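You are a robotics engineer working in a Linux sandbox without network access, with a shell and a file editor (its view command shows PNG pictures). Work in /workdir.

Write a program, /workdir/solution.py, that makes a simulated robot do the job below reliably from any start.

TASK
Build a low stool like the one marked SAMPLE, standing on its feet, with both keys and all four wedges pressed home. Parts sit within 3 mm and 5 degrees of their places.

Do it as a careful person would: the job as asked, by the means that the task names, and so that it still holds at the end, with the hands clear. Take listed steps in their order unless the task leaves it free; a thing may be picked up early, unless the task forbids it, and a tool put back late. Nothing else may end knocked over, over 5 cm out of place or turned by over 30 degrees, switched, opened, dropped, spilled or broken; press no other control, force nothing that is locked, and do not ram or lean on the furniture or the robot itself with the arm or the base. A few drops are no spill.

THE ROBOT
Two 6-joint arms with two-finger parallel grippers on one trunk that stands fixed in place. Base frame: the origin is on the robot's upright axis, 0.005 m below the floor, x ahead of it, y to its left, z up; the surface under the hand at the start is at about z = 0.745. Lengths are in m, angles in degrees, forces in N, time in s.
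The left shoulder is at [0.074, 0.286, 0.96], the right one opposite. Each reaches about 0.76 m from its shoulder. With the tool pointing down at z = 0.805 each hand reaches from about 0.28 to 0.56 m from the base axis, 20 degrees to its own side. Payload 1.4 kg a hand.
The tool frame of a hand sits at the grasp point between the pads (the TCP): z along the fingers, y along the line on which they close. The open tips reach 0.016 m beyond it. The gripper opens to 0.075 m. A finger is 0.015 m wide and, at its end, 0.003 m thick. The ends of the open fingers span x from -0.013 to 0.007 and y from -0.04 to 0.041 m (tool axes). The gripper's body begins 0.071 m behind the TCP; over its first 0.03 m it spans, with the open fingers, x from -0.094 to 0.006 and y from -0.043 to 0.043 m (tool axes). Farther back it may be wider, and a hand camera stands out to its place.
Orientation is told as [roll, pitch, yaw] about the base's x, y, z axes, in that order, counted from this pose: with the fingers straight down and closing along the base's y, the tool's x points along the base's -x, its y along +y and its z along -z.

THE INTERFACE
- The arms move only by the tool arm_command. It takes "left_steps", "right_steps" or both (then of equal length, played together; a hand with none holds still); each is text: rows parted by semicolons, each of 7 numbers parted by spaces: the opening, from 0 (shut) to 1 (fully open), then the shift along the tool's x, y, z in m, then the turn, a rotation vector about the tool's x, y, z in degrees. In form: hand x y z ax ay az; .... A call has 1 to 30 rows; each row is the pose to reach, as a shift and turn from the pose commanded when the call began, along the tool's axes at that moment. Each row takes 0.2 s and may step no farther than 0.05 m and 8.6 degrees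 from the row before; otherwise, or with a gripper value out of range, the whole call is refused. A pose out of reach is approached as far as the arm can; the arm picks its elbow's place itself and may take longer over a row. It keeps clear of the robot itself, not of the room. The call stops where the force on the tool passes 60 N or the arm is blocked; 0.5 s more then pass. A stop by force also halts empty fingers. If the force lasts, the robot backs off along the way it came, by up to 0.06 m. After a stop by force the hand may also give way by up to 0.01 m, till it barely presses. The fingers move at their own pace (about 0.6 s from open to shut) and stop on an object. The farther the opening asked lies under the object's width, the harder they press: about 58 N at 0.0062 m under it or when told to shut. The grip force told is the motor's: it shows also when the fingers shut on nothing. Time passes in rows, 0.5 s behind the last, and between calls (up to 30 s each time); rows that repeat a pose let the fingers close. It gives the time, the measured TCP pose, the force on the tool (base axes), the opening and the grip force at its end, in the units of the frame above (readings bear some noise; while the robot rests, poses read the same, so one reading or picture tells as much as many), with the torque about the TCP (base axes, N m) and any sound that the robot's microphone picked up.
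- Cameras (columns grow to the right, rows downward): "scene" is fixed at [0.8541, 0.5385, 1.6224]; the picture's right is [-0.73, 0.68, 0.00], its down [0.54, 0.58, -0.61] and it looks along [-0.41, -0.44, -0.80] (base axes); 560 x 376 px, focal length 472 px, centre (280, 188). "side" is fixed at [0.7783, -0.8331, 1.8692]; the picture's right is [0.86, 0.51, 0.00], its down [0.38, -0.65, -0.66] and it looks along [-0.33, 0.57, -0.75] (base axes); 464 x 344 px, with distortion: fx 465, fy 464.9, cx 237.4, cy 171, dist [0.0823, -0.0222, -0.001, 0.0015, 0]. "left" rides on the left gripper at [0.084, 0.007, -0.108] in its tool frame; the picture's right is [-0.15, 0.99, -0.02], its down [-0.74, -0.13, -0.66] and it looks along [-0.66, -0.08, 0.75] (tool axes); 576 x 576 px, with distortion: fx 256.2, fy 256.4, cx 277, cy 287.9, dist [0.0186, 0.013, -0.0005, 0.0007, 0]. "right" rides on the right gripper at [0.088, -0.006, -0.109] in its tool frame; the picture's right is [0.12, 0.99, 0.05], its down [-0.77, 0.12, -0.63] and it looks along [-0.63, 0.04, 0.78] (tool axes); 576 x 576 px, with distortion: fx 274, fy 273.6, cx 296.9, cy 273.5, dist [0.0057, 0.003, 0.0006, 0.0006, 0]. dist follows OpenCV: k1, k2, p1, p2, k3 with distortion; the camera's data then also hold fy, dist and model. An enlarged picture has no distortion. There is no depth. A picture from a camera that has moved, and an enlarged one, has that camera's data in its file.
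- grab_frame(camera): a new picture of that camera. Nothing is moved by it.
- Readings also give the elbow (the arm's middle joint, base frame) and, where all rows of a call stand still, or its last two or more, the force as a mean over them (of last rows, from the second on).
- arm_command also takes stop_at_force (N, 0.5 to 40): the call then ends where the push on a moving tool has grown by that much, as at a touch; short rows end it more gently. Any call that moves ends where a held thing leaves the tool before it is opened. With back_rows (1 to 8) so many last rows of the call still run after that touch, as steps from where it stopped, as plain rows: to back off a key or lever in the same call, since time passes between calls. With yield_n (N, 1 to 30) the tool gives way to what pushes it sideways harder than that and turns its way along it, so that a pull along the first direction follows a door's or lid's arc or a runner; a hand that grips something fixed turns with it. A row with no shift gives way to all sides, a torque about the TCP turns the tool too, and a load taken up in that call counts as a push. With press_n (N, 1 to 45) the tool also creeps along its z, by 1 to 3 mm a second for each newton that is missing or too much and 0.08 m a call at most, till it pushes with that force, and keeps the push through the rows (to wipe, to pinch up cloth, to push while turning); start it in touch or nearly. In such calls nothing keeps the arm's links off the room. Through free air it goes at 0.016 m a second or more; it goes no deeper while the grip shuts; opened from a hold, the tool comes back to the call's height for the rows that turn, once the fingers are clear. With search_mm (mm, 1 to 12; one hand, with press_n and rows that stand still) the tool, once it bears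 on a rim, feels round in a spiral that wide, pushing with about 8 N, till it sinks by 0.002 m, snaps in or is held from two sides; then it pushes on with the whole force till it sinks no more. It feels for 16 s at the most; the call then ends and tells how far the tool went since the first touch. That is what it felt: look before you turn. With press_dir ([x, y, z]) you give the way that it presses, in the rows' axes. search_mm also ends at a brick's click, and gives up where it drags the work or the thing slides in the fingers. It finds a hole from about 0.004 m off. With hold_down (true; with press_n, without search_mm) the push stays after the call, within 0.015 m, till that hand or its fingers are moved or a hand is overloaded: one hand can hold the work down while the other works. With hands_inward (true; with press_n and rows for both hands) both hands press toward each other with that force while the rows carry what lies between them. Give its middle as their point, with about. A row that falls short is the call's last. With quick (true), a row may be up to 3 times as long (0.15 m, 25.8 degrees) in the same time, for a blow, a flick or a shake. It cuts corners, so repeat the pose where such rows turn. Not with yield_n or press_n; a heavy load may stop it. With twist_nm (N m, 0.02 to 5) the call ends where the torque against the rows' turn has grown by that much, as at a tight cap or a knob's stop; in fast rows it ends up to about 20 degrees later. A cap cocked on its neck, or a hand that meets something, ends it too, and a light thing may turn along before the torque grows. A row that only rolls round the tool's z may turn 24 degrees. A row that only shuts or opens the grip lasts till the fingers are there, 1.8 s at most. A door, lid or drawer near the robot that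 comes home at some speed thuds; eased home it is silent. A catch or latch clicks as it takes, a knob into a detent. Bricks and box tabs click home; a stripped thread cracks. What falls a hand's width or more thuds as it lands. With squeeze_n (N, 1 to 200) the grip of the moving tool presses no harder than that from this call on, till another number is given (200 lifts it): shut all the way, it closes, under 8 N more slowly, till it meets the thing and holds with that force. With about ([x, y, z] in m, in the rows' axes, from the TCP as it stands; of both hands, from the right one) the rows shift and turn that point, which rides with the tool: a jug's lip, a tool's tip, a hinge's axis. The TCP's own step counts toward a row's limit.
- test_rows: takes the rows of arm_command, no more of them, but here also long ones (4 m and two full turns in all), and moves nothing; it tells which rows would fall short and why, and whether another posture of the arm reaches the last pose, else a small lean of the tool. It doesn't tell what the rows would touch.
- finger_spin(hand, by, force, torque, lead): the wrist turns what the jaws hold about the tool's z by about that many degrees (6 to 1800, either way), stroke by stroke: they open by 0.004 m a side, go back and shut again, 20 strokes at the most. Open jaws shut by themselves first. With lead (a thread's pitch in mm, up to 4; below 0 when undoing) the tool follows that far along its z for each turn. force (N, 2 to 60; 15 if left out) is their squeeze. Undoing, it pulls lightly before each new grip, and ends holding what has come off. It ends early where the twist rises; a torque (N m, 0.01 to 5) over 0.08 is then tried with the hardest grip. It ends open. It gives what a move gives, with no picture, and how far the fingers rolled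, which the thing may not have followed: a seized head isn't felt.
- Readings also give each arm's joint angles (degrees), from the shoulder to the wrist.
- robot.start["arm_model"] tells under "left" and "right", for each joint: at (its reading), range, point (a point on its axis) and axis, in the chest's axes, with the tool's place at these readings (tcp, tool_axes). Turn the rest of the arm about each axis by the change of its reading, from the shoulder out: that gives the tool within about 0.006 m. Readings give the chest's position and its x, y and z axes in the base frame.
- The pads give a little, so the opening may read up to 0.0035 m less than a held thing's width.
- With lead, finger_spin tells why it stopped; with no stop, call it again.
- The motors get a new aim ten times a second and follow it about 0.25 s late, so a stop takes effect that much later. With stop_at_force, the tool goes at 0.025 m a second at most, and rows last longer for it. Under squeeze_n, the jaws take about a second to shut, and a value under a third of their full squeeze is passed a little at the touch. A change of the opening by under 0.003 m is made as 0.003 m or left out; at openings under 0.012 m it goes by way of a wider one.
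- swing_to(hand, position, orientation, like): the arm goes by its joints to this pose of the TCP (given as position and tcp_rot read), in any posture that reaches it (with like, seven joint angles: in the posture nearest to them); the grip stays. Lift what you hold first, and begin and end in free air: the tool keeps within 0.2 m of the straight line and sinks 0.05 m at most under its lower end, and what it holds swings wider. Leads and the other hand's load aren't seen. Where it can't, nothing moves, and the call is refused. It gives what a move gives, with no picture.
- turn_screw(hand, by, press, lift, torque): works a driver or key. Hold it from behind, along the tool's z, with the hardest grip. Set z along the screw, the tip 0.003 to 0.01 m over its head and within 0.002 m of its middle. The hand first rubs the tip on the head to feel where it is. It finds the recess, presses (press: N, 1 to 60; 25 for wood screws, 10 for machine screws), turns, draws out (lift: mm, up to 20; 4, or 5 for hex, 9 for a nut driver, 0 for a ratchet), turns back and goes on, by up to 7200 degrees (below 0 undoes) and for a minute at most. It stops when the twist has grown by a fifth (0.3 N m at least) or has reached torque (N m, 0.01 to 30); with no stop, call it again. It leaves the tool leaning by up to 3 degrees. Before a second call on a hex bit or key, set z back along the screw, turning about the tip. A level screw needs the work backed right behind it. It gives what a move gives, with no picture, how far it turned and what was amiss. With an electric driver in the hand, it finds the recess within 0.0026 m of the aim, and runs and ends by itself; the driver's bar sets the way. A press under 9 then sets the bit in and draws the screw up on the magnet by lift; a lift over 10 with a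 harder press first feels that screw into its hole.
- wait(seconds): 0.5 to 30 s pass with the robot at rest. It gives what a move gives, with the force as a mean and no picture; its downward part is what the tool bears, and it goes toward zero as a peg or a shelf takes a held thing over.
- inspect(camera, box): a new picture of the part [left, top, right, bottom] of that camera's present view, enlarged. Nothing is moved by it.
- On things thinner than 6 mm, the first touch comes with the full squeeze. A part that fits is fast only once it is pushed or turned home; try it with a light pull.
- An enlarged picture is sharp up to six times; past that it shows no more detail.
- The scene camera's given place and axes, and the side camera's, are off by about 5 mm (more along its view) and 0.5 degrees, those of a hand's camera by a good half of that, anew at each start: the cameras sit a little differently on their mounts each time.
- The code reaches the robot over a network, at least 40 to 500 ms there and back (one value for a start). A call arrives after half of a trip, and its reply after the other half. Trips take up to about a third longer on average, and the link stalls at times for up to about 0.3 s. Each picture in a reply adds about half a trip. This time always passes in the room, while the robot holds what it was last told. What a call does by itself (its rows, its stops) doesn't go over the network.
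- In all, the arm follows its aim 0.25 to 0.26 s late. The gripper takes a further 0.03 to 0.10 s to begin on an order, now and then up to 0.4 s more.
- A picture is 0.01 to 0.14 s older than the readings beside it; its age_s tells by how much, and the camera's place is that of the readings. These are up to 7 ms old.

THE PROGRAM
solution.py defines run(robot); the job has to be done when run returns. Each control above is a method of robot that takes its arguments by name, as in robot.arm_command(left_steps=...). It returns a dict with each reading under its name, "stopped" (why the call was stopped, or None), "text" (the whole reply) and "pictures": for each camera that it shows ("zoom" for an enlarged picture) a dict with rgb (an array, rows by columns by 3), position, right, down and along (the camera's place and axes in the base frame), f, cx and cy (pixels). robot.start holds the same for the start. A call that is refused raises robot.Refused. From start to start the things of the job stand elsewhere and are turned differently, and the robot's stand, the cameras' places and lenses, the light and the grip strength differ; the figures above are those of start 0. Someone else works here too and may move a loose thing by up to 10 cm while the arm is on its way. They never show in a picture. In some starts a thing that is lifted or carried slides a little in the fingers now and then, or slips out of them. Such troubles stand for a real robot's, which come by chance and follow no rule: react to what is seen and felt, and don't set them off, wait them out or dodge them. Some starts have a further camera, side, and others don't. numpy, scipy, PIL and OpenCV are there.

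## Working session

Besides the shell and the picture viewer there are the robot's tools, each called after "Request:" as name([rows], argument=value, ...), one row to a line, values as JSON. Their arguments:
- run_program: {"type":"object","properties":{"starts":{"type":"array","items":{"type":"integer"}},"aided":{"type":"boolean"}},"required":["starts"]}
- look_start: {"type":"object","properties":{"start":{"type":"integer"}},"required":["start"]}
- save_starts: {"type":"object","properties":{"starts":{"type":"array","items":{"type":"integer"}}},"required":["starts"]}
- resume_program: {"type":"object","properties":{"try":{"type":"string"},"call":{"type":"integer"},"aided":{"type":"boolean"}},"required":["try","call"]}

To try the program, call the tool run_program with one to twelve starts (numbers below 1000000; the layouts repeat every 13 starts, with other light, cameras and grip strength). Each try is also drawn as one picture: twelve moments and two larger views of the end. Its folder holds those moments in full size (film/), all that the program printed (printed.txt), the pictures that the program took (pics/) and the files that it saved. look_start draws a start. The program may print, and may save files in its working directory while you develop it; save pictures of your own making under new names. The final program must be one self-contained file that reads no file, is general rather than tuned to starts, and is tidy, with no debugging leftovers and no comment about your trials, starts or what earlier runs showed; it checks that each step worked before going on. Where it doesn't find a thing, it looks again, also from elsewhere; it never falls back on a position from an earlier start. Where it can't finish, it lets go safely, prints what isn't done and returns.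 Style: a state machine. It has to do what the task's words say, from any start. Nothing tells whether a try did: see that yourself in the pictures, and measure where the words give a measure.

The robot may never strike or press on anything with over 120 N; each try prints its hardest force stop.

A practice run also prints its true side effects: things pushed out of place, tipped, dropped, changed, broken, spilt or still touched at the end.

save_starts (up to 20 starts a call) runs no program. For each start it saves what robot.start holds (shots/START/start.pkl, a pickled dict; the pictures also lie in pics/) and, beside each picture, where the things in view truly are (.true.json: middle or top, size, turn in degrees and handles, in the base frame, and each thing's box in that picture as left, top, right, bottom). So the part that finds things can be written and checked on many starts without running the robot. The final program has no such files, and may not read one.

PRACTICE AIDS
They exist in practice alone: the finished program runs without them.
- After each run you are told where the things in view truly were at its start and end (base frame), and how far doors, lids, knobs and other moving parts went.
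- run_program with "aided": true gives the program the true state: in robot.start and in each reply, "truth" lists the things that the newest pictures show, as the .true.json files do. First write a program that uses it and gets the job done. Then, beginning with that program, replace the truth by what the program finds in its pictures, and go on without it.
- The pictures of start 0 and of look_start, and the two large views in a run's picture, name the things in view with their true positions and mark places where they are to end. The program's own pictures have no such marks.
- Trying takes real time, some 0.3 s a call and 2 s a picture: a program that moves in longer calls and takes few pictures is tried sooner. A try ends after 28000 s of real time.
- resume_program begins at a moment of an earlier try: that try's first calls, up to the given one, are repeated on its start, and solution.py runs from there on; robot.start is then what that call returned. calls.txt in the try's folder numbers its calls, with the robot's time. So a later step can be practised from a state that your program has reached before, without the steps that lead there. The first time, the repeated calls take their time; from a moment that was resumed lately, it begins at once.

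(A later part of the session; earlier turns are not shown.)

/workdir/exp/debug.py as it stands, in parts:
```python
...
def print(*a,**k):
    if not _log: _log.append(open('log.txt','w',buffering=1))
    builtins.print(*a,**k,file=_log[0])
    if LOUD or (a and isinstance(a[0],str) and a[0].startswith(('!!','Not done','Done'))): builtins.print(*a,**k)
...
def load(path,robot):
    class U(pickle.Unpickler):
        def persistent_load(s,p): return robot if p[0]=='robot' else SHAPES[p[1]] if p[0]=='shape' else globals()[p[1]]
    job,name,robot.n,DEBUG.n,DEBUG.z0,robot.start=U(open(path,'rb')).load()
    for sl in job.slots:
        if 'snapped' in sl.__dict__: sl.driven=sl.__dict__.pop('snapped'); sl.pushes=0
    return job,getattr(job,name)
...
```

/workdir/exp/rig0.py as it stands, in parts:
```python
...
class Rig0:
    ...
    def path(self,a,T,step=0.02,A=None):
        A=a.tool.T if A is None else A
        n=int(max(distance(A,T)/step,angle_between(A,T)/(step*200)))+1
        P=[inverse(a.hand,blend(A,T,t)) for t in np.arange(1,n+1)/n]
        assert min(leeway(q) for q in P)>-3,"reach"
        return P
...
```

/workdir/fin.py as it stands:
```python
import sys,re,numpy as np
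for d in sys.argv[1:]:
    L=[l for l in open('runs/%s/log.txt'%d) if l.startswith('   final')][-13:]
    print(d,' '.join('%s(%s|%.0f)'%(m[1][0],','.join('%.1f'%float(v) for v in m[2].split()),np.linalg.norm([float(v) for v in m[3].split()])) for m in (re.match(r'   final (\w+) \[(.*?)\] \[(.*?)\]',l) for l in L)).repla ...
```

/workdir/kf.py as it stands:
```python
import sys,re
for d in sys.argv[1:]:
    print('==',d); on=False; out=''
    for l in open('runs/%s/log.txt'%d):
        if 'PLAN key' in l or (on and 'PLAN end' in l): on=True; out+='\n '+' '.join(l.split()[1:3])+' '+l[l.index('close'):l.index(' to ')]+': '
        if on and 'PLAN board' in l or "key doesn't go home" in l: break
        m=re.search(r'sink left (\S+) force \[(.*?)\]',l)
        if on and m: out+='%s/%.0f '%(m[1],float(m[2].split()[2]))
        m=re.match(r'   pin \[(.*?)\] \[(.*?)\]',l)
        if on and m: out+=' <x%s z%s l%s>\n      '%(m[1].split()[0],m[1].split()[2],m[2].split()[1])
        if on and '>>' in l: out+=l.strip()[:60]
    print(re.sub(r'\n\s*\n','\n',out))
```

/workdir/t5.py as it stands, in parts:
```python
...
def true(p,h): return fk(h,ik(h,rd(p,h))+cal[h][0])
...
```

```bash
cd /workdir && python3 kf.py 043_start{13,14,16,17,18,19,21,23,24,25} | cut -c1-400; python3 fin.py 043_start{13,14,16,17,18,19,20,21,23,24,25}
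```

```text
== 043_start13

 key right close y tilt 16: 12.6/10 10.2/15 5.7/16 2.8/17 1.2/16 1.1/16 0.6/16 0.4/17  <x-1.4 z18.5 l0.9>
 key left close x tilt 8: 15.8/6 14.9/16 6.3/17 -0.3/17  <x-1. z2.6 l1.1>
      -3.1/19  <x-0.6 z0.7 l0.6>
      -3.3/17  <x-0.3 z-0.5 l0.4>
 key right close y tilt 0: 7.0/10 1.9/12 -0.2/12  <x-0. z20.1 l0.6>
 key right close x tilt 16: 17.1/3 16.3/12 11.8/16 5.8/17 2.6/16 2.6/16 1.8/17 1.2/18 -1.4/19  <x0.2 z0.3 l-0.3>
      
== 043_start14

 key right close y tilt 16: 9.4/9 4.8/11 -2.6/11  <x-1.7 z14.4 l1.1>
 key right close x tilt 16: 11.4/2 11.4/10 6.3/12 -0.4/14  <x-1.3 z2.4 l1.7>
      -3.0/11  <x-0.8 z1.1 l1.>
      -2.1/10  <x-0.7 z1. l0.9>
      -3.0/13  <x-0.5 z-1. l0.6>
 end left close x tilt 16: 
 end right close x tilt 8: 
 key right close y tilt 0: 1.5/1 2.1/5 1.4/8 -0.4/9  <x-0.7 z24. l0.2>
 key right close y tilt 0: 21.5/3 19.6/9 14.4/11 7.0/10 2.3/12 -0.2/11  <x-0.6 z2.3 l0.7>
      -2.6/13  <x-0.6 z-0.8 l1.1>
      
== 043_start16

 key right close y tilt 24: 1.3/-4 1.2/-4 1.3/-0 0.4/1  <x-0.6 z22.1 l0.1>
 key left close x tilt 8: 17.3/2 12.2/4 5.6/3 1.8/4 -1.5/3  <x-0.1 z0.2 l-0.1>
 key right close y tilt 8:  <x-0.5 z25.8 l-0.1>
 key right close x tilt 8: 22.8/2 19.7/5 15.5/5 11.4/5 7.1/6 3.8/4 3.9/5 3.1/6 2.7/6 2.6/5 2.5/4 2.6/3 2.5/3 2.6/2 2.8/3 3.0/6 1.4/7 0.9/7 -0.5/7  <x0.3 z3.2 l0.1>
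      1.1/16  <x0.2 z3.1 l0.4>
      2.7/16  <x0. z3.1 l0.6>
      4.2/19  <x-0.7 z2.9 l2.>
 end right close x tilt 8:  <x0. z3. l-0.2>
 key right close x tilt 8: 1.9/1 0.5/1 0.2/0  <x0. z3. l-0.3>
      2.1/5  <x0. z2.4 l-0.2>
      1.8/5  <x0.1 z0.5 l-0.>
      1.9/4  <x-0. z-0.1 l0.>
      
== 043_start17

 key left close y tilt 52: 7.7/6 5.6/15 4.2/23  <x1.4 z26. l-1.1>
 key left close x tilt 8: 22.8/2 23.2/10 23.9/20 21.2/25 17.7/28 17.0/35 17.5/43  <x-1.5 z23. l3.7>
 end left close x tilt 8:  <x-1.6 z23. l4.2>
 key left close x tilt 8: 20.5/2 20.6/12 20.5/24 16.4/28 8.0/27 1.2/28 -0.7/29  <x-1.2 z5.5 l1.6>
      -1.0/28  <x-0.7 z2.8 l0.8>
      -0.5/30  <x-0.4 z1.5 l0.6>
      -0.1/32  <x-0.3 z0.9 l0.4>
      -1.3/30  <x-0.2 z-1.6 l0.3>
 end left close x tilt 8: 
 end right close x tilt 24: 
 key right close y tilt -15: 18.0/6 16.9/13 10.5/16 2.1/14 0.5/13 -1.9/15  <x-1.1 z10.7 l1.>
 key right close x tilt 24: 7.0/1 6.6/6 6.2/9 5.6/15 4.1/19 3.3/20 3.2/23 -3.6/20  <x0.7 z-0.2 l-1.>
      
== 043_start18

 key right close y tilt 8: >> [256] right hand out of reach, approached as far as the a6.7/8 2.3/9 1.5/8 -0.3/8  <x-0.6 z16.4 l0.7>
 key right close y tilt 8: 13.1/1 11.4/8 5.4/8 2.9/10 0.3/10  <x-0.6 z3.3 l0.7>
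      -1.8/10  <x-0.5 z0.5 l0.5>
      -1.4/8  <x-0.3 z0.5 l0.4>
      -2.6/10  <x-0. z-1.5 l0.1>
 key right close y tilt 0: 1.2/3 1.1/5 1.2/6 0.9/5 0.9/6 1.1/10 1.7/17 1.7/22  <x0.6 z26.1 l-0.6>
 key right close x tilt 8: 23.1/2 22.3/9 19.0/11 15.0/11 8.9/11 3.0/11 1.6/11 0.6/8 0.8/6 0.7/5 0.9/5 1.1/3 1.1/4 1.1/4 1.0/2 1.0/0 1.0/0 1.1/-2 1.1/-1 1.1/-1  <x0.8 z3.8 l-1.>
      2.4/8  <x0.7 z3.8 l-0.9>
      4.0/10  <x0.7 z3.2 l-0.8>
      4.0/11  <x0.5 z1.6 l-0.6>
      4.4/11  <x0.4 z1. l-0.5>
      4.1/11  <x0.4 z0.4 l-0.6>
      3.2/12  <x0.1 z-1.7 l-0.1>
      
== 043_start19

 key right close y tilt 16: 1.9/1 1.9/2 0.8/2 -0.5/2  <x-1.6 z19.4 l0.9>
 key right close y tilt 8: 14.4/2 11.8/3 6.6/2 3.4/3 1.1/1 0.9/0 1.5/3 -2.3/2  <x-0.6 z-0.4 l0.7>
 key right close y tilt 0: 0.7/2 0.1/3  <x0.2 z22.8 l-0.8>
 key right close y tilt 0: 20.3/3 16.0/4 11.5/4 6.6/4 2.4/4 0.9/4 -1.1/4  <x0.4 z0.3 l-0.4>
      
== 043_start21

 key right close y tilt 32:  <x-0.9 z19. l0.8>
 key left close x tilt 16: 15.8/5 9.5/4 3.7/5 0.4/6  <x-1. z2.7 l1.>
      -1.7/5  <x-0.7 z1.2 l0.8>
      -2.0/6  <x-0.4 z-0.5 l0.4>
 key right close y tilt 0:  <x1.6 z23.1 l-0.6>
 key right close x tilt 8: 20.6/1 18.0/4 13.0/4 9.4/5 4.2/4 3.1/3 1.7/4 1.0/3 0.9/4 0.6/3 0.5/2  <x0.4 z3.4 l-0.2>
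      0.9/4  <x0.2 z2.2 l-0.>
      1.9/4  <x0.1 z1.5 l-0.>
      2.7/5  <x0. z0.1 l0.1>
      
== 043_start23

 key right close y tilt 32: 4.4/-3 5.0/-3 4.3/3 3.0/8 0.7/5 1.1/6 1.3/8 -0.2/9  <x-0.9 z23.5 l0.8>
 key left close x tilt 16: 21.1/4 19.8/13 18.7/21 15.2/26 11.5/32 -4.3/20  <x-0.5 z-2.6 l0.5>
 end left close x tilt 8: 
 end right close x tilt 8: 
 key right close y tilt 8: 7.7/10 5.6/14 1.8/13 1.4/11 0.7/7 1.2/6 0.9/5 0.8/0 1.6/2 1.4/-0 1.4/2 1.5/2 1.5/2 2.2/6 1.7/7 2.0/9 1.9/9 1.2/6 0.8/3 1.1/4  <x1.5 z22.1 l-0.5>
 key right close y tilt 0: 20.0/6 19.6/14 15.2/15 10.5/18 6.0/19 -0.2/18  <x1.4 z1.7 l-1.7>
      -1.9/20  <x1.4 z1.1 l-1.8>
      -2.5/20  <x1.3 z0. l-1.6>
      
== 043_start24

 key right close y tilt 8: 8.3/10 6.8/15 5.1/21  <x-1.6 z28.4 l1.4>
 key right close y tilt 16: 26.1/7 25.1/14 23.7/24 15.4/27 8.7/30 0.2/31  <x-1.5 z9. l2.>
      -3.0/33  <x-1.3 z5. l1.6>
      -4.0/32  <x-0.9 z1.1 l1.2>
      -3.4/33  <x-0.7 z0.7 l1.>
      -3.4/32  <x-0.7 z0.5 l0.9>
      -3.4/32  <x-0.6 z-0.4 l0.9>
 end left close x tilt 24: 
 end right close x tilt 8: 
 key right close y tilt 0: 3.8/7 4.4/16 3.6/23  <x2.2 z28.5 l-2.6>
 key right close x tilt 8: 26.6/2 26.7/13 26.2/22 23.5/26 18.8/28 17.3/37 17.2/48  <x2.4 z20.9 l-4.2>
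 end right close x tilt 8:  <x2.4 z20.9 l-4.3>
 key right close y tilt 8: 19.1/8 19.6/20 15.1/26 9.0/29 3.0/32 -0.9/34  <x2.5 z3.5 l-2.7>
      -2.2/33  <x2.2 z1.8 l-2.4>
      -1.3/31  <x1.9 z1.6 l-2.1>
      -1.2/34  <x1.8 z0.6 l-1.9>
      -0.9/33  <x1.9 z0.2 l-1.9>
      
== 043_start25

 key right close y tilt 32: 6.3/3 3.6/8 0.5/7  <x-1.1 z23.7 l1.>
 key left close x tilt 16: 20.8/4 18.5/9 16.7/15 5.7/9 -0.2/9  <x-1. z2.4 l1.>
      -1.5/11  <x-0.7 z2.1 l0.8>
      -0.5/11  <x-0.6 z2. l0.7>
      -0.8/8  <x-0.3 z0.5 l0.4>
      -2.1/12  <x-0. z-1.3 l0.1>
 end left close x tilt 16: 
 end right close x tilt 8: 
 key right close y tilt 0: 2.1/4 1.2/4 0.5/2  <x1.9 z28.1 l-1.1>
 key right close x tilt 8: 25.6/2 25.0/7 22.7/11 18.1/12 14.2/13 9.6/12 3.8/13 1.5/14 -0.5/13  <x1. z2.4 l-1.1>
      -1.7/13  <x0.5 z0.2 l-0.5>
      
043_start13 f(-.5,0,-.1|0) f(-.3,-.4,.1|1) e(.4,-.2,.1|0) s(0,0,-.5|0) e(-.2,-.2,0|1) k(-.9,.1,-1.0|1) k(.5,-.2,-.1|1) b(0,-.3,0|0) b(.2,-.1,0|0) w(0,-.2,.3|1) w(.2,-.1,.2|0) w(-.3,-.1,.2|1) w(.3,-.1,.2|0)
043_start14 f(0,.2,0|0) f(.2,0,.1|0) e(0,.4,.1|0) s(0,0,-.4|0) e(-.2,-.3,0|0) k(0,.1,-1.4|1) k(.6,.3,-1.5|1) b(.3,0,0|0) b(0,.1,0|0) w(.2,.4,.3|1) w(.3,.4,.3|0) w(.1,-.3,.2|1) w(0,-.4,.2|0)
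043_start16 f(-.3,-.1,0|0) f(.2,-.1,.2|0) e(.2,.3,0|0) s(0,0,-.4|0) e(-.1,-.2,.1|0) k(-.3,.3,-.6|1) k(.8,.1,-.6|1) b(.2,.3,0|0) b(.2,-.1,0|0) w(0,.3,.2|1) w(-.1,.4,.2|0) w(-.1,-.2,.3|0) w(0,-.1,.3|0)
043_start17 f(-.9,-.1,0|0) f(-.3,-.1,.1|0) e(-.2,-.1,.1|0) s(0,0,-.3|0) e(-.1,-.3,.1|0) k(-.9,-.7,-1.9|2) k(1.2,-.2,-.5|2) b(0,-.3,.1|0) b(0,-.3,.1|0) w(.1,-.2,.2|0) w(.3,-.2,.2|0) w(0,-.3,.2|0) w(0,-.3,.3|0)
043_start18 f(-.3,0,.2|0) f(0,.2,.1|0) e(.2,-.4,.2|0) s(0,0,-.4|0) e(0,0,.1|1) k(-.6,0,-2.2|1) k(.4,.2,-2.0|0) b(0,0,.1|0) b(.4,.1,.1|0) w(.1,-.4,.4|0) w(.2,-.3,.4|0) w(-.2,0,.4|1) w(.7,-.1,.3|1)
043_start19 f(0,.3,.1|0) f(.2,.3,.1|0) e(.3,0,.1|0) s(0,0,-.4|0) e(.2,.2,.1|0) k(-.1,.2,-1.0|0) k(.6,-.2,-.1|0) b(.1,.2,0|0) b(.4,.1,0|0) w(0,.1,.2|0) w(.1,.1,.2|0) w(0,.2,.3|0) w(.5,.3,.2|0)
043_start20 f(-.4,-.8,-.1|0) f(.2,-.4,.1|0) e(.3,-.3,0|0) s(0,0,-.4|0) e(-.1,0,.2|0) k(-.6,-.4,.5|2) k(.6,0,-2.4|1) b(.1,0,.1|0) b(-.3,.3,.1|0) w(0,-.1,.2|0) w(0,0,.2|0) w(-.1,0,.3|0) w(0,.1,.3|1)
043_start21 f(-.4,.1,.1|1) f(0,.6,.1|0) e(0,-.3,.2|0) s(0,0,-.3|0) e(.1,.3,.2|0) k(-.2,-.3,-.8|1) k(.4,-.2,-.3|1) b(-.2,.2,.1|0) b(0,-.1,.1|0) w(0,-.1,.4|0) w(.2,-.1,.3|0) w(0,.2,.3|0) w(0,.5,.3|0)
043_start23 f(-.4,.1,.1|0) f(0,-.7,.2|1) e(.1,.4,.1|0) s(0,0,-.3|0) e(-.4,-.4,.1|0) k(-.1,.3,-3.1|1) k(1.4,.6,-.3|2) b(-.1,.3,.1|0) b(-.2,.2,0|0) w(.1,.4,.2|1) w(.1,.4,.2|0) w(-.1,-.4,.3|0) w(-.1,-.3,.2|0)
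043_start24 f(-.1,-.1,.1|0) f(-.1,.2,.2|0) e(.5,-.2,0|0) s(0,0,-.4|0) e(0,.4,.1|0) k(-.9,-.3,-.9|1) k(1.2,.4,0|1) b(.1,.3,0|0) b(0,.2,.1|0) w(.1,-.2,.2|0) w(.3,-.1,.2|0) w(0,.5,.3|0) w(-.1,.4,.3|0)
043_start25 f(-.7,-.3,.1|0) f(-.1,.2,.2|0) e(-.2,-.1,.2|0) s(0,0,-.4|0) e(0,.1,.1|0) k(-.6,-.2,-1.8|1) k(.2,.3,-.3|1) b(.1,0,.1|0) b(.1,.3,.1|0) w(.2,-.1,.5|1) w(0,0,.4|1) w(-.1,.2,.4|1) w(.1,.2,.4|0)
```

```bash
cd /workdir && for s in 17 23; do awk '/STATE drive_key/{c++} c>=1&&c<=2' runs/043_start$s/log.txt | grep -v "^STATE next\|look.*\] cs " | head -32 | cut -c1-170; echo; done; awk '/STATE drive_key/{c++} c>=2&&c<=3' runs/043_start24/log.txt | head -30 | cut -c1-170
```

```text
STATE drive_key call 320 real 778 cpu 93 scale 0.948 floor 742.7
 PLAN key left at [0.  4.6 6.7] close x tilt 8 to [408.  226.7 858.2] -80
  look 86 [322] L key 0.93/20 e[-0.2  2.3 -0.1] z82.0 t5  l:chi1/0.5mm   low: 
      sink left 22.8 force [-2.3  0.2  2.3] side [-0.1  0.3]
      sink left 23.2 force [-0.6  0.7 10. ] side [-0.4 -0.4]
      sink left 23.9 force [ 1.1  0.1 20.1] side [-0.5  0.5]
      sink left 21.2 force [ 0.7  2.2 24.9] side [ 2.1 -2. ]
      sink left 17.7 force [ 0.4  0.9 27.7] side [ 0.9 -2.4]
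      sink left 17.0 force [ 0.9  2.5 35. ] side [ 1.3 -2.6]
      sink left 17.5 force [ 1.7  3.6 43.2] side [ 1.6 -3. ]
   MOVED key in stool 0.68->0.90/145 [-2.2 -1.1 -0.1] [-1.3  2.1 -0.7] shoved
  look 87 [338] LLRcs key 0.90/152 e[-0.2  1.7  0.8] z79.0 t5  l:chi1/0.5mm r:chi0/0.2mm   low: 
   pin [-1.5 -0.1 23. ] [-4.5  3.7  0.3]
STATE square_key call 339 real 822 cpu 95 scale 0.948 floor 742.7
 PLAN end left at [0. 0. 0.] close x tilt 8 to [410.2 215.1 856.5] -80
  look 88 [341] L end 0.84/78 e[-0.5  1.7  0.5] z6.0 t0  l:chi1/0.4mm   low: 
  look 89 [350] LLRcs key 0.89/140 e[-0.5  2.2 -0.2] z79.0 t5 | end 0.90/709 e[-0.7  2.3  0.5] z6.0 t1  l:chi5/1.1mm r:chi0/0.2mm   low: 
   pin [-1.6 -0.3 23. ] [-4.7  4.2  0.2]
STATE drive_key call 352 real 854 cpu 98 scale 0.948 floor 742.6
 PLAN key left at [-3.   4.6  6.7] close x tilt 8 to [413.  224.3 858.1] -80
   MOVED key in stool 0.63->0.77/25 [-0.3 -0.1  0.2] [ 0.   0.3 -0.2] shoved
  look 91 [354] L key 0.77/25 e[-0.6  2.1  0.1] z79.0 t5  l:chi2/0.8mm   low: 
      sink left 20.5 force [0.1 0.4 1.5] side [ 0.  -0.7]
      sink left 20.6 force [ 3.1  0.7 12.5] side [-0.9 -0.2]
      sink left 20.5 force [ 1.6  1.1 23.5] side [-2.2 -0.5]
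      sink left 16.4 force [ 0.2  1.6 28.5] side [-4.  -0.8]
      sink left 8.0 force [ 1.4  1.4 27. ] side [-7.7 -0.9]
      sink left 1.2 force [ 1.8  1.8 28.1] side [-9.9 -1.2]
      sink left -0.7 force [-0.4  2.1 28.6] side [-9.9 -1.2]
   MOVED key in stool 0.82->1.00/86 [0.5 0.9 1.5] [ 2.  -0.5 -0.6] shoved
  look 92 [370] LLRcs key 1.00/98 e[-1.2  1.6  0.3] z61.0 t2  l:chi1/0.4mm r:chi0/0.2mm   low: 
   pin [-1.2 -1.4  5.5] [-0.7  1.6 -0.3]

STATE drive_key call 286 real 744 cpu 73 scale 0.940 floor 746.9
 PLAN key left at [0.  3.6 7.3] close x tilt 16 to [413.3 110.2 861.4] -82
  look 79 [289] L key 0.84/21 e[ 0.9  0.7 -2.2] z78.0 t3  l:chi2/0.9mm   low: 
      sink left 21.1 force [-0.1  0.7  4.5] side [ 0.4 -1.5]
      sink left 19.8 force [ 0.7  0.2 13. ] side [ 2.6 -1.9]
      sink left 18.7 force [-2.   2.6 21. ] side [ 1.7 -3.4]
      sink left 15.2 force [-2.5  2.8 26.4] side [ 0.8 -3.1]
      sink left 11.5 force [-2.2  3.1 31.8] side [-1.5 -2.7]
      sink left -4.3 force [ 0.8  1.  19.6] side [-3.3 -4.3]
  look 80 [305] LLRcs key 0.92/86 e[-0.1  0.9 -1.9] z53.0 t3  l:chi0/0.1mm r:chi2/0.6mm   low: 
   pin [-0.5 -0.4 -2.6] [-0.1  0.5  0.5]
STATE close_frame call 308 real 796 cpu 76 scale 0.940 floor 747.0
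 PLAN end left at [  0.  -23.5  84.6] close x tilt 8 to [414.7  91.2 769.5] -82
  look 82 [310] L end 0.84/68 e[ 0.6  1.3 -1.8] z6.0 t0  l:chi3/1.0mm   low: 
  look 83 [312] L end 0.86/80 e[ 0.6  1.3 -1.8] z6.0 t0  l:chi2/0.4mm   low: key:0.55/6
 PLAN end right at [ 0.   0.  84.6] close x tilt 8 to [439.8 -85.5 769.6] -82
  look 84 [316] R end 0.86/87 e[-0.   1.  -1.8] z6.0 t0  r:chi4/1.7mm   low: 
  look 85 [318] R end 0.85/121 e[ 0.   1.  -1.8] z6.0 t0  r:chi5/1.5mm   low: 
   closed [array([ 4.1, -2.4, -1.9]), array([ 4.2,  1.7, -1.3])] [array([ 0.1, -0.8, -0.2]), array([-0. ,  1.5, -0. ])]
   closed [array([ 0.8,  1.6, -0.9]), array([-4.8, -7.1, -1.1])] [array([ 0.2, -1.1, -0.3]), array([0. , 1.7, 0. ])]
   closed [array([ 0.7, -0.7, -1.1]), array([2.8, 2. , 0.2])] [array([-0. , -0.9, -0. ]), array([ 0.1,  1.4, -0.1])]
   MOVED end in right tool 0.71->0.80/113 [-0.1  0.  -0. ] [ 0.   0.1 -0. ] slid_down
  look 86 [325] LR end 0.82/94 e[-0.1 -0.2 -1.9] z6.0 t1 | end 0.80/132 e[-0.8  0.4 -2.6] z6.0 t2  l:chi12/1.2mm r:chi5/0.8mm   low: 
   gaps [0.5 0.1]
  look 87 [333] LRcs end 0.83/167 e[ 0.7  1.4 -2. ] z6.0 t0 | stretcher 0.93/208 e[ 0.5  1.2 -2.3] z52.0 t0 | end 0.87/247 e[ 0.2  0.8 -1.8] z6.0 t1  l:chi17/1.1mm r:chi2
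   gaps [-0.3  0. ]
STATE fetch_part call 335 real 887 cpu 83 scale 0.940 floor 746.8
 PLAN key right at [ 0.   0.  51.7] close y tilt 8 to [442.2 -99.4 825.2] -82
  look 89 [338] R key 0.93/19 e[-0.9  0.7 -2.2] z4.0 t0  r:chi5/1.8mm   low: 
  look 90 [340] R key 0.88/19 e[-0.9  0.7 -2.2] z4.0 t0  r:chi3/1.0mm   low: 
  look 91 [346] RRc key 0.88/131 e[-0.8  0.5 -2.2] z47.0 t0  r:chi1/0.6mm   low: 
STATE start_pin call 348 real 912 cpu 85 scale 0.940 floor 746.9

STATE drive_key call 456 real 1141 cpu 115 scale 0.966 floor 745.6
 PLAN key right at [0.  4.6 6.7] close x tilt 8 to [ 377.9 -266.   863.2] -101
  look 105 [458] R key 0.94/22 e[-1.  -0.6  0.8] z85.0 t2  r:chi1/0.4mm   low: 
      sink left 26.6 force [-0.2  0.6  1.8] side [ 0.5 -0.1]
      sink left 26.7 force [ 2.1 -0.2 12.8] side [0.5 0.6]
      sink left 26.2 force [ 0.5 -0.5 22.4] side [1.2 2.6]
      sink left 23.5 force [-1.3 -2.7 26.1] side [0.9 3.3]
      sink left 18.8 force [-0.7 -1.5 28.1] side [2.6 3.4]
      sink left 17.3 force [ 0.1 -2.7 36.8] side [3.7 3.1]
      sink left 17.2 force [ 0.9 -4.4 48.1] side [3.3 3.1]
   MOVED key in stool 0.86->0.98/184 [-0.  -1.3 -0.1] [-1.3  0.   0.1] shoved
  look 106 [474] RLRcs key 0.98/181 e[-1.1 -0.8  0.3] z78.0 t4  l:chi0/0.2mm r:chi0/0.3mm   low: 
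   pin [ 2.4 -0.2 20.9] [-3.9 -4.2 -0.1]
STATE square_key call 475 real 1183 cpu 118 scale 0.966 floor 745.6
 PLAN end right at [0. 0. 0.] close x tilt 8 to [ 381.3 -254.5  861.6] -101
  look 107 [477] R end 0.90/86 e[-1.2 -0.9  0.9] z6.0 t0  r:chi1/0.4mm   low: 
  look 108 [488] RLRcs key 0.96/166 e[-0.6 -0.6  0.4] z78.0 t4 | end 0.92/742 e[-1.1 -1.2  1. ] z6.0 t0  l:chi0/0.1mm r:chi1/0.3mm   low: 
   pin [ 2.4 -0.3 20.9] [-3.7 -4.3 -0.3]
STATE next_step call 488 real 1211 cpu 120 scale 0.966 floor 745.6
  look 109 [490] cs     low: 
STATE drive_key call 490 real 1215 cpu 120 scale 0.966 floor 745.6
 PLAN key right at [4.6 0.  6.7] close y tilt 8 to [ 383.4 -264.5  863.4] -101
  look 110 [492] R key 0.98/13 e[-0.6 -0.6  0.4] z78.0 t4  r:chi1/0.5mm   low: 
      sink left 19.1 force [ 2.2 -0.3  7.7] side [-1.2 -0.2]
      sink left 19.6 force [ 0.6 -2.7 20.1] side [-1.9 -0.1]
      sink left 15.1 force [ 0.2 -3.  25.6] side [-4.9  0.5]
      sink left 9.0 force [-0.6 -2.9 28.6] side [-8.6  1.3]
      sink left 3.0 force [ 1.4 -3.6 32.1] side [-10.6   1.3]
      sink left -0.9 force [ 1.7 -3.2 33.7] side [-11.3   1.4]
   MOVED key in stool 0.82->0.98/52 [-0.7  2.  -0.4] [2.1 1.2 0.2] shoved
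```

```bash
cd /workdir && python3 kf.py 043_start20 | cut -c1-260 | awk '{printf "%s", ($1=="key"||$1=="end")?"\n"$0:" |"$1" "$3$4} END{print ""}' | cut -c1-700
```

```text
 |==  | 
 key right close y tilt 24: 5.7/4 4.3/9 4.1/16 2.7/18 3.0/22  <x0.3 z38.6 l-0.>
 key left close x tilt 16: 31.0/1 28.6/7 28.0/13 27.0/22 24.1/27 18.8/31 12.8/33 7.8/36 3.0/38  <x-0.6 z11. l0.5>
 end left close x tilt 16:  <x-1.6 z10.8 l1.6>
 key left close x tilt 24: 8.0/3 8.0/13 7.5/22 3.2/26 1.2/27 1.0/32 0.1/35  <x-1.8 z10.9 l1.9>
 end left close x tilt 16:  <x-1.6 z10.9 l2.>
 key left close x tilt 24: 8.2/6 7.5/10 7.7/19 6.0/26 1.0/29 0.7/34 -0.1/38  <x-1.6 z10. l1.9>
 end left close x tilt 16:  <x-1.5 z10. l1.8>
 key left close x tilt 24: 7.1/2 7.2/10 6.8/17 6.5/24 1.4/26 0.2/31  <x-1.6 z9.9 l1.9> |2.9/37 z9.8l1.8> |6.5/41 z8.9l1.9> |8.9/47 z6.9l1.8>
 end left close x tilt 16:  <x-1.5 z6.9 l1.8>
 key left close x tilt 24: 4.5/2 3.7/5 3.8/8 3.7/10 3.5/15 3.9/22 1.7/26 -1.2/27  <x-1.5 z6.9 l1.8> |-0.6/31 z6.8l1.8> |2.5/36 z6.8l1.7> |5.0/41 z6.1l1.8> |7.0/40 z5.6l1.6> |9.0/44 z4.7l1.6> |10.0/46 z3.7l1.4>
 end right close x tilt 24:  <x-1.2 z3.6 l1.5>
 key left close x tilt 24: 2.6/0 1.6/1 1.0/2 0.9/3 0.8/4 0.5/4 0.8/6 0.7/7 1.0/11 0.8/13 -0.3/10  <x-1.1 z3.7 l1.4> |2.0/20 z3.6l1.4> |3.5/23 z3.7l1.4> |5.5/24 z3.6l1.3> |5.8/26 z3.6l1.3> |5.4/27 z3.6l1.3> |6.7/27 z3.6l1.6> |7.1/27 z3.5l1.6> |8.4/32 z3.5l1.5> |9.9/33 z3.4l1.6> |11.2/35 z3.3l1.6> |12.7/35 z3.2l1.5> |13.6/39 z2.8l1.4> |14.7/38 z2.4l1.1>
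 end right close x tilt 24:  <x-1. z2.5 l1.4>
 key left close x tilt 16: 2.9/1 2.8/0 2.0/1 2.0/1 0.9/1 1.1/1 1.1/-1 1.0/0 0.7/-0 0.7/-1 1.1/-1 0.9/1 0.8/2 0.4/1  <x-0.9 z2.6 l1.1> |2.2/2 z2.5l1.2> |3.1/6 z2.4l1.1> |4.2/12 z2.4l1.1> |5.4/11 z2.5l1.1> |6.8/13 z2.5l1.1> |7.9/17 z2.4l1.1> |8.8/15 z2.5l1.1> |10.3/19 z2.5l1.1> |11.3/21 z2.4l1.1> |12.4/23 z2.5l1.1> |14.0/23 z2.5l1.1> |14.5/25 z2.3l1.> |15.5/25 z2.3l1.1> |15.9/27 z2.3l1.2> |16.7/28 z2.3l1.1>
 end right close x tilt 24:  <x-0.9 z2.2 l1.2>
 key left close x tilt 16: 1.4/2 0.8/3 0.8/-1 0.8/-0 2.9/-1 2.5/-1 2.9/0 2.3/1 1.5/0 1.6/1 0.8/1 2.6/-1 1.4/-1 1.3/0 0.9/2 1.5/-0 0.9/2 0.8/6 0.0/6  <x-0.9 z2.4 l1.1> |1.6/7 z2.3l0.9> |2.7/10 z2.2l0.9> |3.7/11 z2.2l0.9> |4.6/12 z2.2l0.9> |6.0/15 z2.3l1.> |6.9/20 z2.2l1.> |7.9/20 z2.3l1.1> |9.3/22 z2.2l1.> |10.4/24 z2.2l0.9> |11.2/25 z2.2l0.9> |11.2/26 z2.2l0.8> |12.5/27 z2.2l1.> |12.8/27 z2.l0.9> |12.4/27 z2.1l0.7> |13.1/27 z2.1l0.8> |12.8/28 z2.l0.7> |14.1/28 z2.l0.9>
 key right close x tilt 24: 2.4/1 1.3/6 0.6/10 -0.3/13  <x-0.8 z1.9 l1.> |-0.0/19 z1.9l1.> |1.3/17 z1.9l0.9> |2.3/21 z2.l0.9> |3.1/21 z1.9l0.9> |4.2/22 z1.9l0.9> |4.7/23 z1.9l0.9> |5.0/24 z1.8l0.9> |6.0/26 z1.8l0.9> |5.9/26 z1.8l0.9> |6.4/26 z1.7l1.> |5.5/26 z1.7l0.9> |5.7/27 z1.7l1.> |6.5/27 z1.7l0.9> |7.2/28 z1.6l1.2> |8.0/29 z1.6l0.9> |8.9/30 z1.6l0.9> |9.0/30 z1.6l0.8> |10.1/33 z1.6l0.9> |11.5/33 z1.6l0.8>
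 key left close x tilt 24: 1.6/1 0.3/3  <x-0.6 z1.6 l0.8> |0.3/6 z1.6l0.8> |1.0/11 z1.7l0.8> |1.7/12 z1.6l0.8> |2.6/11 z1.6l0.8> |3.5/16 z1.6l0.8> |4.5/16 z1.6l0.8> |5.0/13 z1.6l0.8> |5.6/16 z1.6l0.7> |6.7/19 z1.6l0.9> |7.7/21 z1.6l0.9> |8.5/20 z1.5l0.8> |9.2/22 z1.6l0.8> |10.1/22 z1.5l0.8> |11.0/25 z1.5l0.8> |11.8/24 z1.4l0.8> |12.7/25 z1.3l1.> |12.6/26 z1.4l0.9> |13.8/26 z1.3l0.9> |14.2/26 z1.2l0.8> |14.9/25 z1.2l0.8> |15.6/25 z1.1l1.>
 key right close y tilt 24: 10.7/10 9.5/15 7.5/22 1.2/22 0.6/22 0.5/24  <x1.2 z22.2 l1.4>
 key right close y tilt 0: 19.7/2 19.8/11 19.6/18 17.5/23 12.1/22 10.3/24 8.2/24 5.6/25 4.6/25 2.7/25 2.5/23 2.9/20 3.5/19 3.5/20 3.4/18 3.7/20 3.0/15 2.8/12 3.7/12 4.3/15  <x1. z7.1 l-1.4> |4.9/22 z7.l-1.6> |7.4/25 z6.8l-1.6> |6.9/28 z6.6l-1.7>
 end right close x tilt 16:  <x1.2 z6.6 l-1.6>
 key right close y tilt 0: 3.2/2 3.7/8 3.6/15 3.1/21 1.8/25 0.9/24 -0.3/26  <x1.3 z6.3 l-1.7> |-0.3/27 z5.l-1.7> |-0.7/26 z0.9l-1.1> |-1.4/27 z-2.2l-1.1> | 
```

```bash
cd /workdir && grep -c "STATE drive_wedge" runs/04[0-3]*/log.txt runs/039*/log.txt | tr '\n' ' ' | sed 's/runs\///g; s/\/log.txt//g'; echo; for s in 16 24; do awk '/PLAN wedge/{c++} c>=1&&c<=3' runs/043_start$s/log.txt | grep -v "^STATE next\|  look\|MOVED" | cut -c1-130; echo; done
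```

```text
040_start2:0 041_start12:0 042_start7:0 043_start13:0 043_start14:0 043_start15:0 043_start16:8 043_start17:2 043_start18:0 043_start19:0 043_start20:0 043_start21:0 043_start23:0 043_start24:8 043_start25:0 039_start0:0 039_start1:0 039_start10:0 039_start11:0 039_start12:0 039_start2:0 039_start3:0 039_start4:0 039_start5:0 039_start6:0 039_start7:0 039_start9:0 
 PLAN wedge right at [ 0.   0.  26.7] close x tilt -30 to [317.1  94.8 871.5] -90
STATE start_pin call 549 real 1360 cpu 123 scale 0.954 floor 734.2
   lined up 11 [-3.7 -0.   4.7] [ 0.3  3.  -1. ]
   slid [ 0.2 -0.5 -7.5] [0.1 1.1 2.5]
   straight [ -0.1  -1.4 -12.3] [ 0.6 -3.7 -0.6]
   seen [ -0.4  -0.2 -11.3] [-0.3 -3.9 -0.5]
      sink left 1.3 force [-1.2 -4.3  1.5] side [0.4 0.2]
      sink left 1.4 force [ 0.5 -0.9  3.5] side [ 0.4 -0.1]
      sink left 0.6 force [-0.1 -0.7  3.6] side [ 0.4 -0.3]
   >> [575] heard: snap
      sink left -0.2 force [-0.4 -1.4  4.6] side [-0.2 -0. ]
      press 15 force [-1.3 -1.5 13.6] moved [-0.7 -0.5 -2.4]
      press 25 force [-3.  -2.3 21.7] moved [-0.9 -2.2 -5.2]
      press 33 force [-2.2 -1.1 26.1] moved [ -1.9  -4.1 -10.9]
      press 40 force [-5.2 -0.3 36.6] moved [ -1.7  -4.9 -14.1]
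      press 46 force [-6.9  0.1 42.8] moved [ -1.3  -5.1 -16.1]
   >> [581] right hand out of reach, approached as far as the arm can: row 1 (row 1: the arm would meet the robot's body; short by
      press 52 force [-7.2 -1.3 42.1] moved [ -1.2  -5.  -16.1]
   pin [0.  0.1 0.2] [ 0.3  0.1 -0.7]
STATE drive_wedge call 592 real 1539 cpu 133 scale 0.954 floor 734.1
 PLAN wedge left at [0.  4.6 6.7] close x tilt 8 to [320.3  97.2 899. ] -91
      sink left 2.2 force [ 0.6 -0.4  1.4] side [ 0.3 -0.5]
      sink left 1.0 force [ 0.3 -0.5  2.6] side [-0.2  0.5]
      sink left 1.0 force [-0.2 -0.   4.3] side [-0.5  0.2]
      sink left 0.9 force [-0.1  0.   5.2] side [-0.4  0.4]
      sink left 1.5 force [ 2.3 -1.  10.2] side [-1.  -0.1]
      press 15 force [ 0.3 -0.1 15.7] moved [ 0.4  0.1 -0.8]
      press 25 force [ 1.8  0.2 21.8] moved [ 0.   0.6 -1.6]
      press 33 force [ 0.4  0.9 25.9] moved [-1.3  2.2 -5.8]
      press 40 force [ 1.9 -0.2 36.4] moved [-1.5  2.4 -7.3]
      press 46 force [-1.9  3.8 46.5] moved [-2.   2.3 -8.3]
      press 52 force [-0.8  5.2 54.7] moved [-2.   1.9 -9. ]
   pin [0.  0.  0.2] [ 0.1  0.1 -0.7]
STATE drive_wedge call 618 real 1606 cpu 135 scale 0.954 floor 734.0
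 PLAN wedge left at [0.  4.6 6.7] close x tilt 8 to [320.2  96.7 899. ] -91
      sink left 1.8 force [ 0.1 -0.3  1.5] side [ 0.3 -0.2]
      sink left 1.5 force [-0.9  1.7  4.1] side [-0.  -0.4]
      sink left 2.1 force [ 2.8 -1.6 11.3] side [0.5 0. ]
      press 15 force [-0.1 -0.3 16.5] moved [-0.3 -0.3 -0.6]
      press 25 force [ 0.2  0.3 21.7] moved [-0.3 -0.  -1.8]
      press 33 force [ 0.2  1.1 25.7] moved [-1.5  0.8 -4.2]
      press 40 force [-0.7  1.  29.4] moved [-1.7  1.7 -7.1]
      press 46 force [ 1.6  0.  41.4] moved [-2.3  1.5 -8.1]
      press 52 force [-2.4  3.1 47.5] moved [-2.5  1.4 -9.2]
   pin [ 0.1 -0.   0.2] [ 0.   0.1 -0.7]
STATE fetch_part call 643 real 1673 cpu 138 scale 0.954 floor 734.0

 PLAN wedge right at [ 0.  0. 27.] close x tilt 8 to [384.6 -58.9 884.6] -101
STATE start_pin call 629 real 1535 cpu 137 scale 0.966 floor 745.5
   lined up 11 [-3.5  0.4  5.3] [4.  1.9 0.6]
   slid [ 1.2 -0.1 -8.1] [-1.5  0.4  0.8]
   straight [  1.6  -1.1 -10.2] [-3.7 -3.  -1.2]
   seen [  0.5  -0.3 -12.4] [4.2 2.7 1.3]
      sink left 0.6 force [1.9 1.2 4. ] side [0.2 0.2]
   >> [649] heard: snap
      sink left -0.3 force [4.1 2.6 5.3] side [-0.5  0.5]
      press 15 force [ 2.6  1.8 15. ] moved [ 0.1 -0.5 -1.4]
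      press 25 force [ 0.3 -0.9 23.5] moved [-1.3 -1.1 -3.9]
      press 33 force [ 1.8  0.5 30.6] moved [-2.4 -2.  -8.7]
      press 40 force [ 1.7  0.  42. ] moved [ -2.6  -2.4 -10.4]
      press 46 force [ 0.  -1.7 48.5] moved [ -2.8  -2.5 -11.6]
      press 52 force [-1.7 -2.5 53.8] moved [ -2.6  -3.  -12.2]
   pin [-0.1 -0.1  0.3] [-0.2  0.1 -0.1]
STATE drive_wedge call 665 real 1671 cpu 146 scale 0.966 floor 745.5
 PLAN wedge right at [-3.6  0.   7.3] close y tilt 16 to [383.6 -60.4 912.6] -100
      sink left 1.5 force [-0.1  0.1  1.5] side [-0. -0.]
      sink left 0.9 force [ 0.1 -0.1  1. ] side [ 0.7 -0.4]
      sink left 0.1 force [2.7 2.1 1.2] side [ 0.4 -0.2]
      press 15 force [-0.2  0.5  7.6] moved [ 0.4 -0.  -1.8]
      press 25 force [ 0.4 -0.2 19.4] moved [-0.1  0.1 -3.6]
      press 33 force [-0.8 -0.5 25.4] moved [-1.4 -1.5 -6.8]
      press 40 force [ 0.5  0.2 34.4] moved [ -2.4  -1.1 -11. ]
      press 46 force [-0.5 -1.  44.8] moved [ -2.6  -1.1 -12.6]
      press 52 force [-3.2 -1.8 53.2] moved [ -2.8  -1.2 -13.9]
   pin [-0.  -0.   0.2] [-0.   0.  -0.1]
STATE drive_wedge call 687 real 1723 cpu 148 scale 0.966 floor 745.5
 PLAN wedge right at [-3.6  0.   7.3] close y tilt 16 to [384.  -59.1 912.7] -100
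      sink left 3.8 force [-2.2 -1.6  0.2] side [0.4 0.5]
      sink left 3.5 force [-1.1 -0.5  0.1] side [1.2 0.7]
      sink left 3.6 force [-0.6 -0.4  0.3] side [0.9 0.9]
      sink left 4.1 force [1.5 0.5 0.9] side [1.3 1.1]
      sink left 0.8 force [ 2.   1.1 -0.1] side [-0.1 -0.5]
      sink left 0.8 force [1.5 1.  0.1] side [-0.1 -0.6]
      sink left 0.8 force [1.9 1.6 0.5] side [-0.1 -0.6]
      sink left 0.8 force [2.  1.2 0.4] side [-0.1 -0.6]
      sink left 0.8 force [2.  1.  0.3] side [-0.1 -0.6]
      sink left 0.3 force [2.8 1.9 1.5] side [ 0.2 -0.5]
      press 15 force [0.8 0.1 8.6] moved [ 0.  -0.6 -1.7]
      press 25 force [-2.  -1.7 18.6] moved [-0.2 -0.8 -3.4]
      press 33 force [ 0.2 -0.3 26.4] moved [-1.6 -1.5 -6.4]
      press 40 force [ 0.6 -0.  32. ] moved [ -2.4  -1.7 -10.5]
      press 46 force [ 0.5  0.2 45. ] moved [ -2.4  -2.2 -12. ]
      press 52 force [-2.1 -1.7 47.8] moved [ -2.8  -2.1 -13. ]
   pin [-0.  -0.   0.2] [-0.1  0.2 -0. ]
STATE fetch_part call 718 real 1775 cpu 150 scale 0.966 floor 745.5
```

```bash
cd /workdir && for d in runs/043_start* runs/039_start*; do awk -v d=$d '/PLAN/{p=$2} /STATE/{s=$2} /heard/{printf "%s/%s:%s ", substr(s,1,7),p,$4} END{print ""}' $d/log.txt; done | cut -c1-250; python3 - <<'EOF'
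import json
t=json.load(open('/workdir/shots/0/pics/000_scene.true.json')) if __import__('os').path.exists('/workdir/shots/0/pics/000_scene.true.json') else None
import glob
f=glob.glob('/workdir/shots/0/**/*scene*.true.json',recursive=True)[0]
t=json.load(open(f))
for x in (t if isinstance(t,list) else t.get('things',t)):
    if isinstance(x,dict) and ('key' in x['name'] or 'ample' in x['name']): print(x)
EOF
```

```text
start_p/wedge:snap start_p/wedge:snap start_p/wedge:snap start_p/wedge:snap 
start_p/wedge:snap start_p/wedge:snap start_p/wedge:snap start_p/wedge:snap 

start_p/wedge:snap start_p/wedge:snap start_p/wedge:snap start_p/wedge:snap 
start_p/wedge:snap start_p/wedge:snap start_p/wedge:snap start_p/wedge:snap 
start_p/wedge:snap start_p/wedge:snap start_p/wedge:snap start_p/wedge:snap 
start_p/wedge:snap start_p/wedge:snap start_p/wedge:snap start_p/wedge:snap 
start_p/wedge:snap start_p/wedge:snap start_p/wedge:snap start_p/wedge:snap 
start_p/wedge:snap start_p/wedge:snap start_p/wedge:snap start_p/wedge:snap 
start_p/wedge:snap start_p/wedge:snap start_p/wedge:snap start_p/wedge:snap 
start_p/wedge:snap start_p/wedge:snap start_p/wedge:snap start_p/wedge:snap 
start_p/wedge:snap start_p/wedge:snap start_p/wedge:snap start_p/wedge:snap 
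start_p/wedge:snap start_p/wedge:snap start_p/wedge:snap start_p/wedge:snap 
start_p/wedge:snap start_p/wedge:snap start_p/wedge:snap start_p/wedge:snap 
start_p/wedge:snap start_p/wedge:snap drive_p/wedge:snap start_p/wedge:snap 
start_p/wedge:snap start_p/wedge:snap start_p/wedge:snap start_p/wedge:snap 


start_p/wedge:snap start_p/wedge:snap start_p/wedge:snap start_p/wedge:snap 

start_p/wedge:snap start_p/wedge:snap start_p/wedge:snap start_p/wedge:snap 
start_p/wedge:snap start_p/wedge:snap start_p/wedge:snap start_p/wedge:snap 

start_p/wedge:snap start_p/wedge:snap start_p/wedge:snap start_p/wedge:snap 
{'name': 'tusk key', 'centre': [0.341, -0.376, 0.78], 'size': [0.017, 0.01, 0.063], 'yaw': -96.0, 'tilt': 0, 'foot_top_z': [0.749, 0.812], 'box': [183, 63, 191, 81]}
{'name': 'tusk key', 'centre': [0.334, -0.435, 0.78], 'size': [0.017, 0.01, 0.063], 'yaw': -96.0, 'tilt': 0, 'foot_top_z': [0.749, 0.812], 'box': [172, 52, 180, 70]}
```

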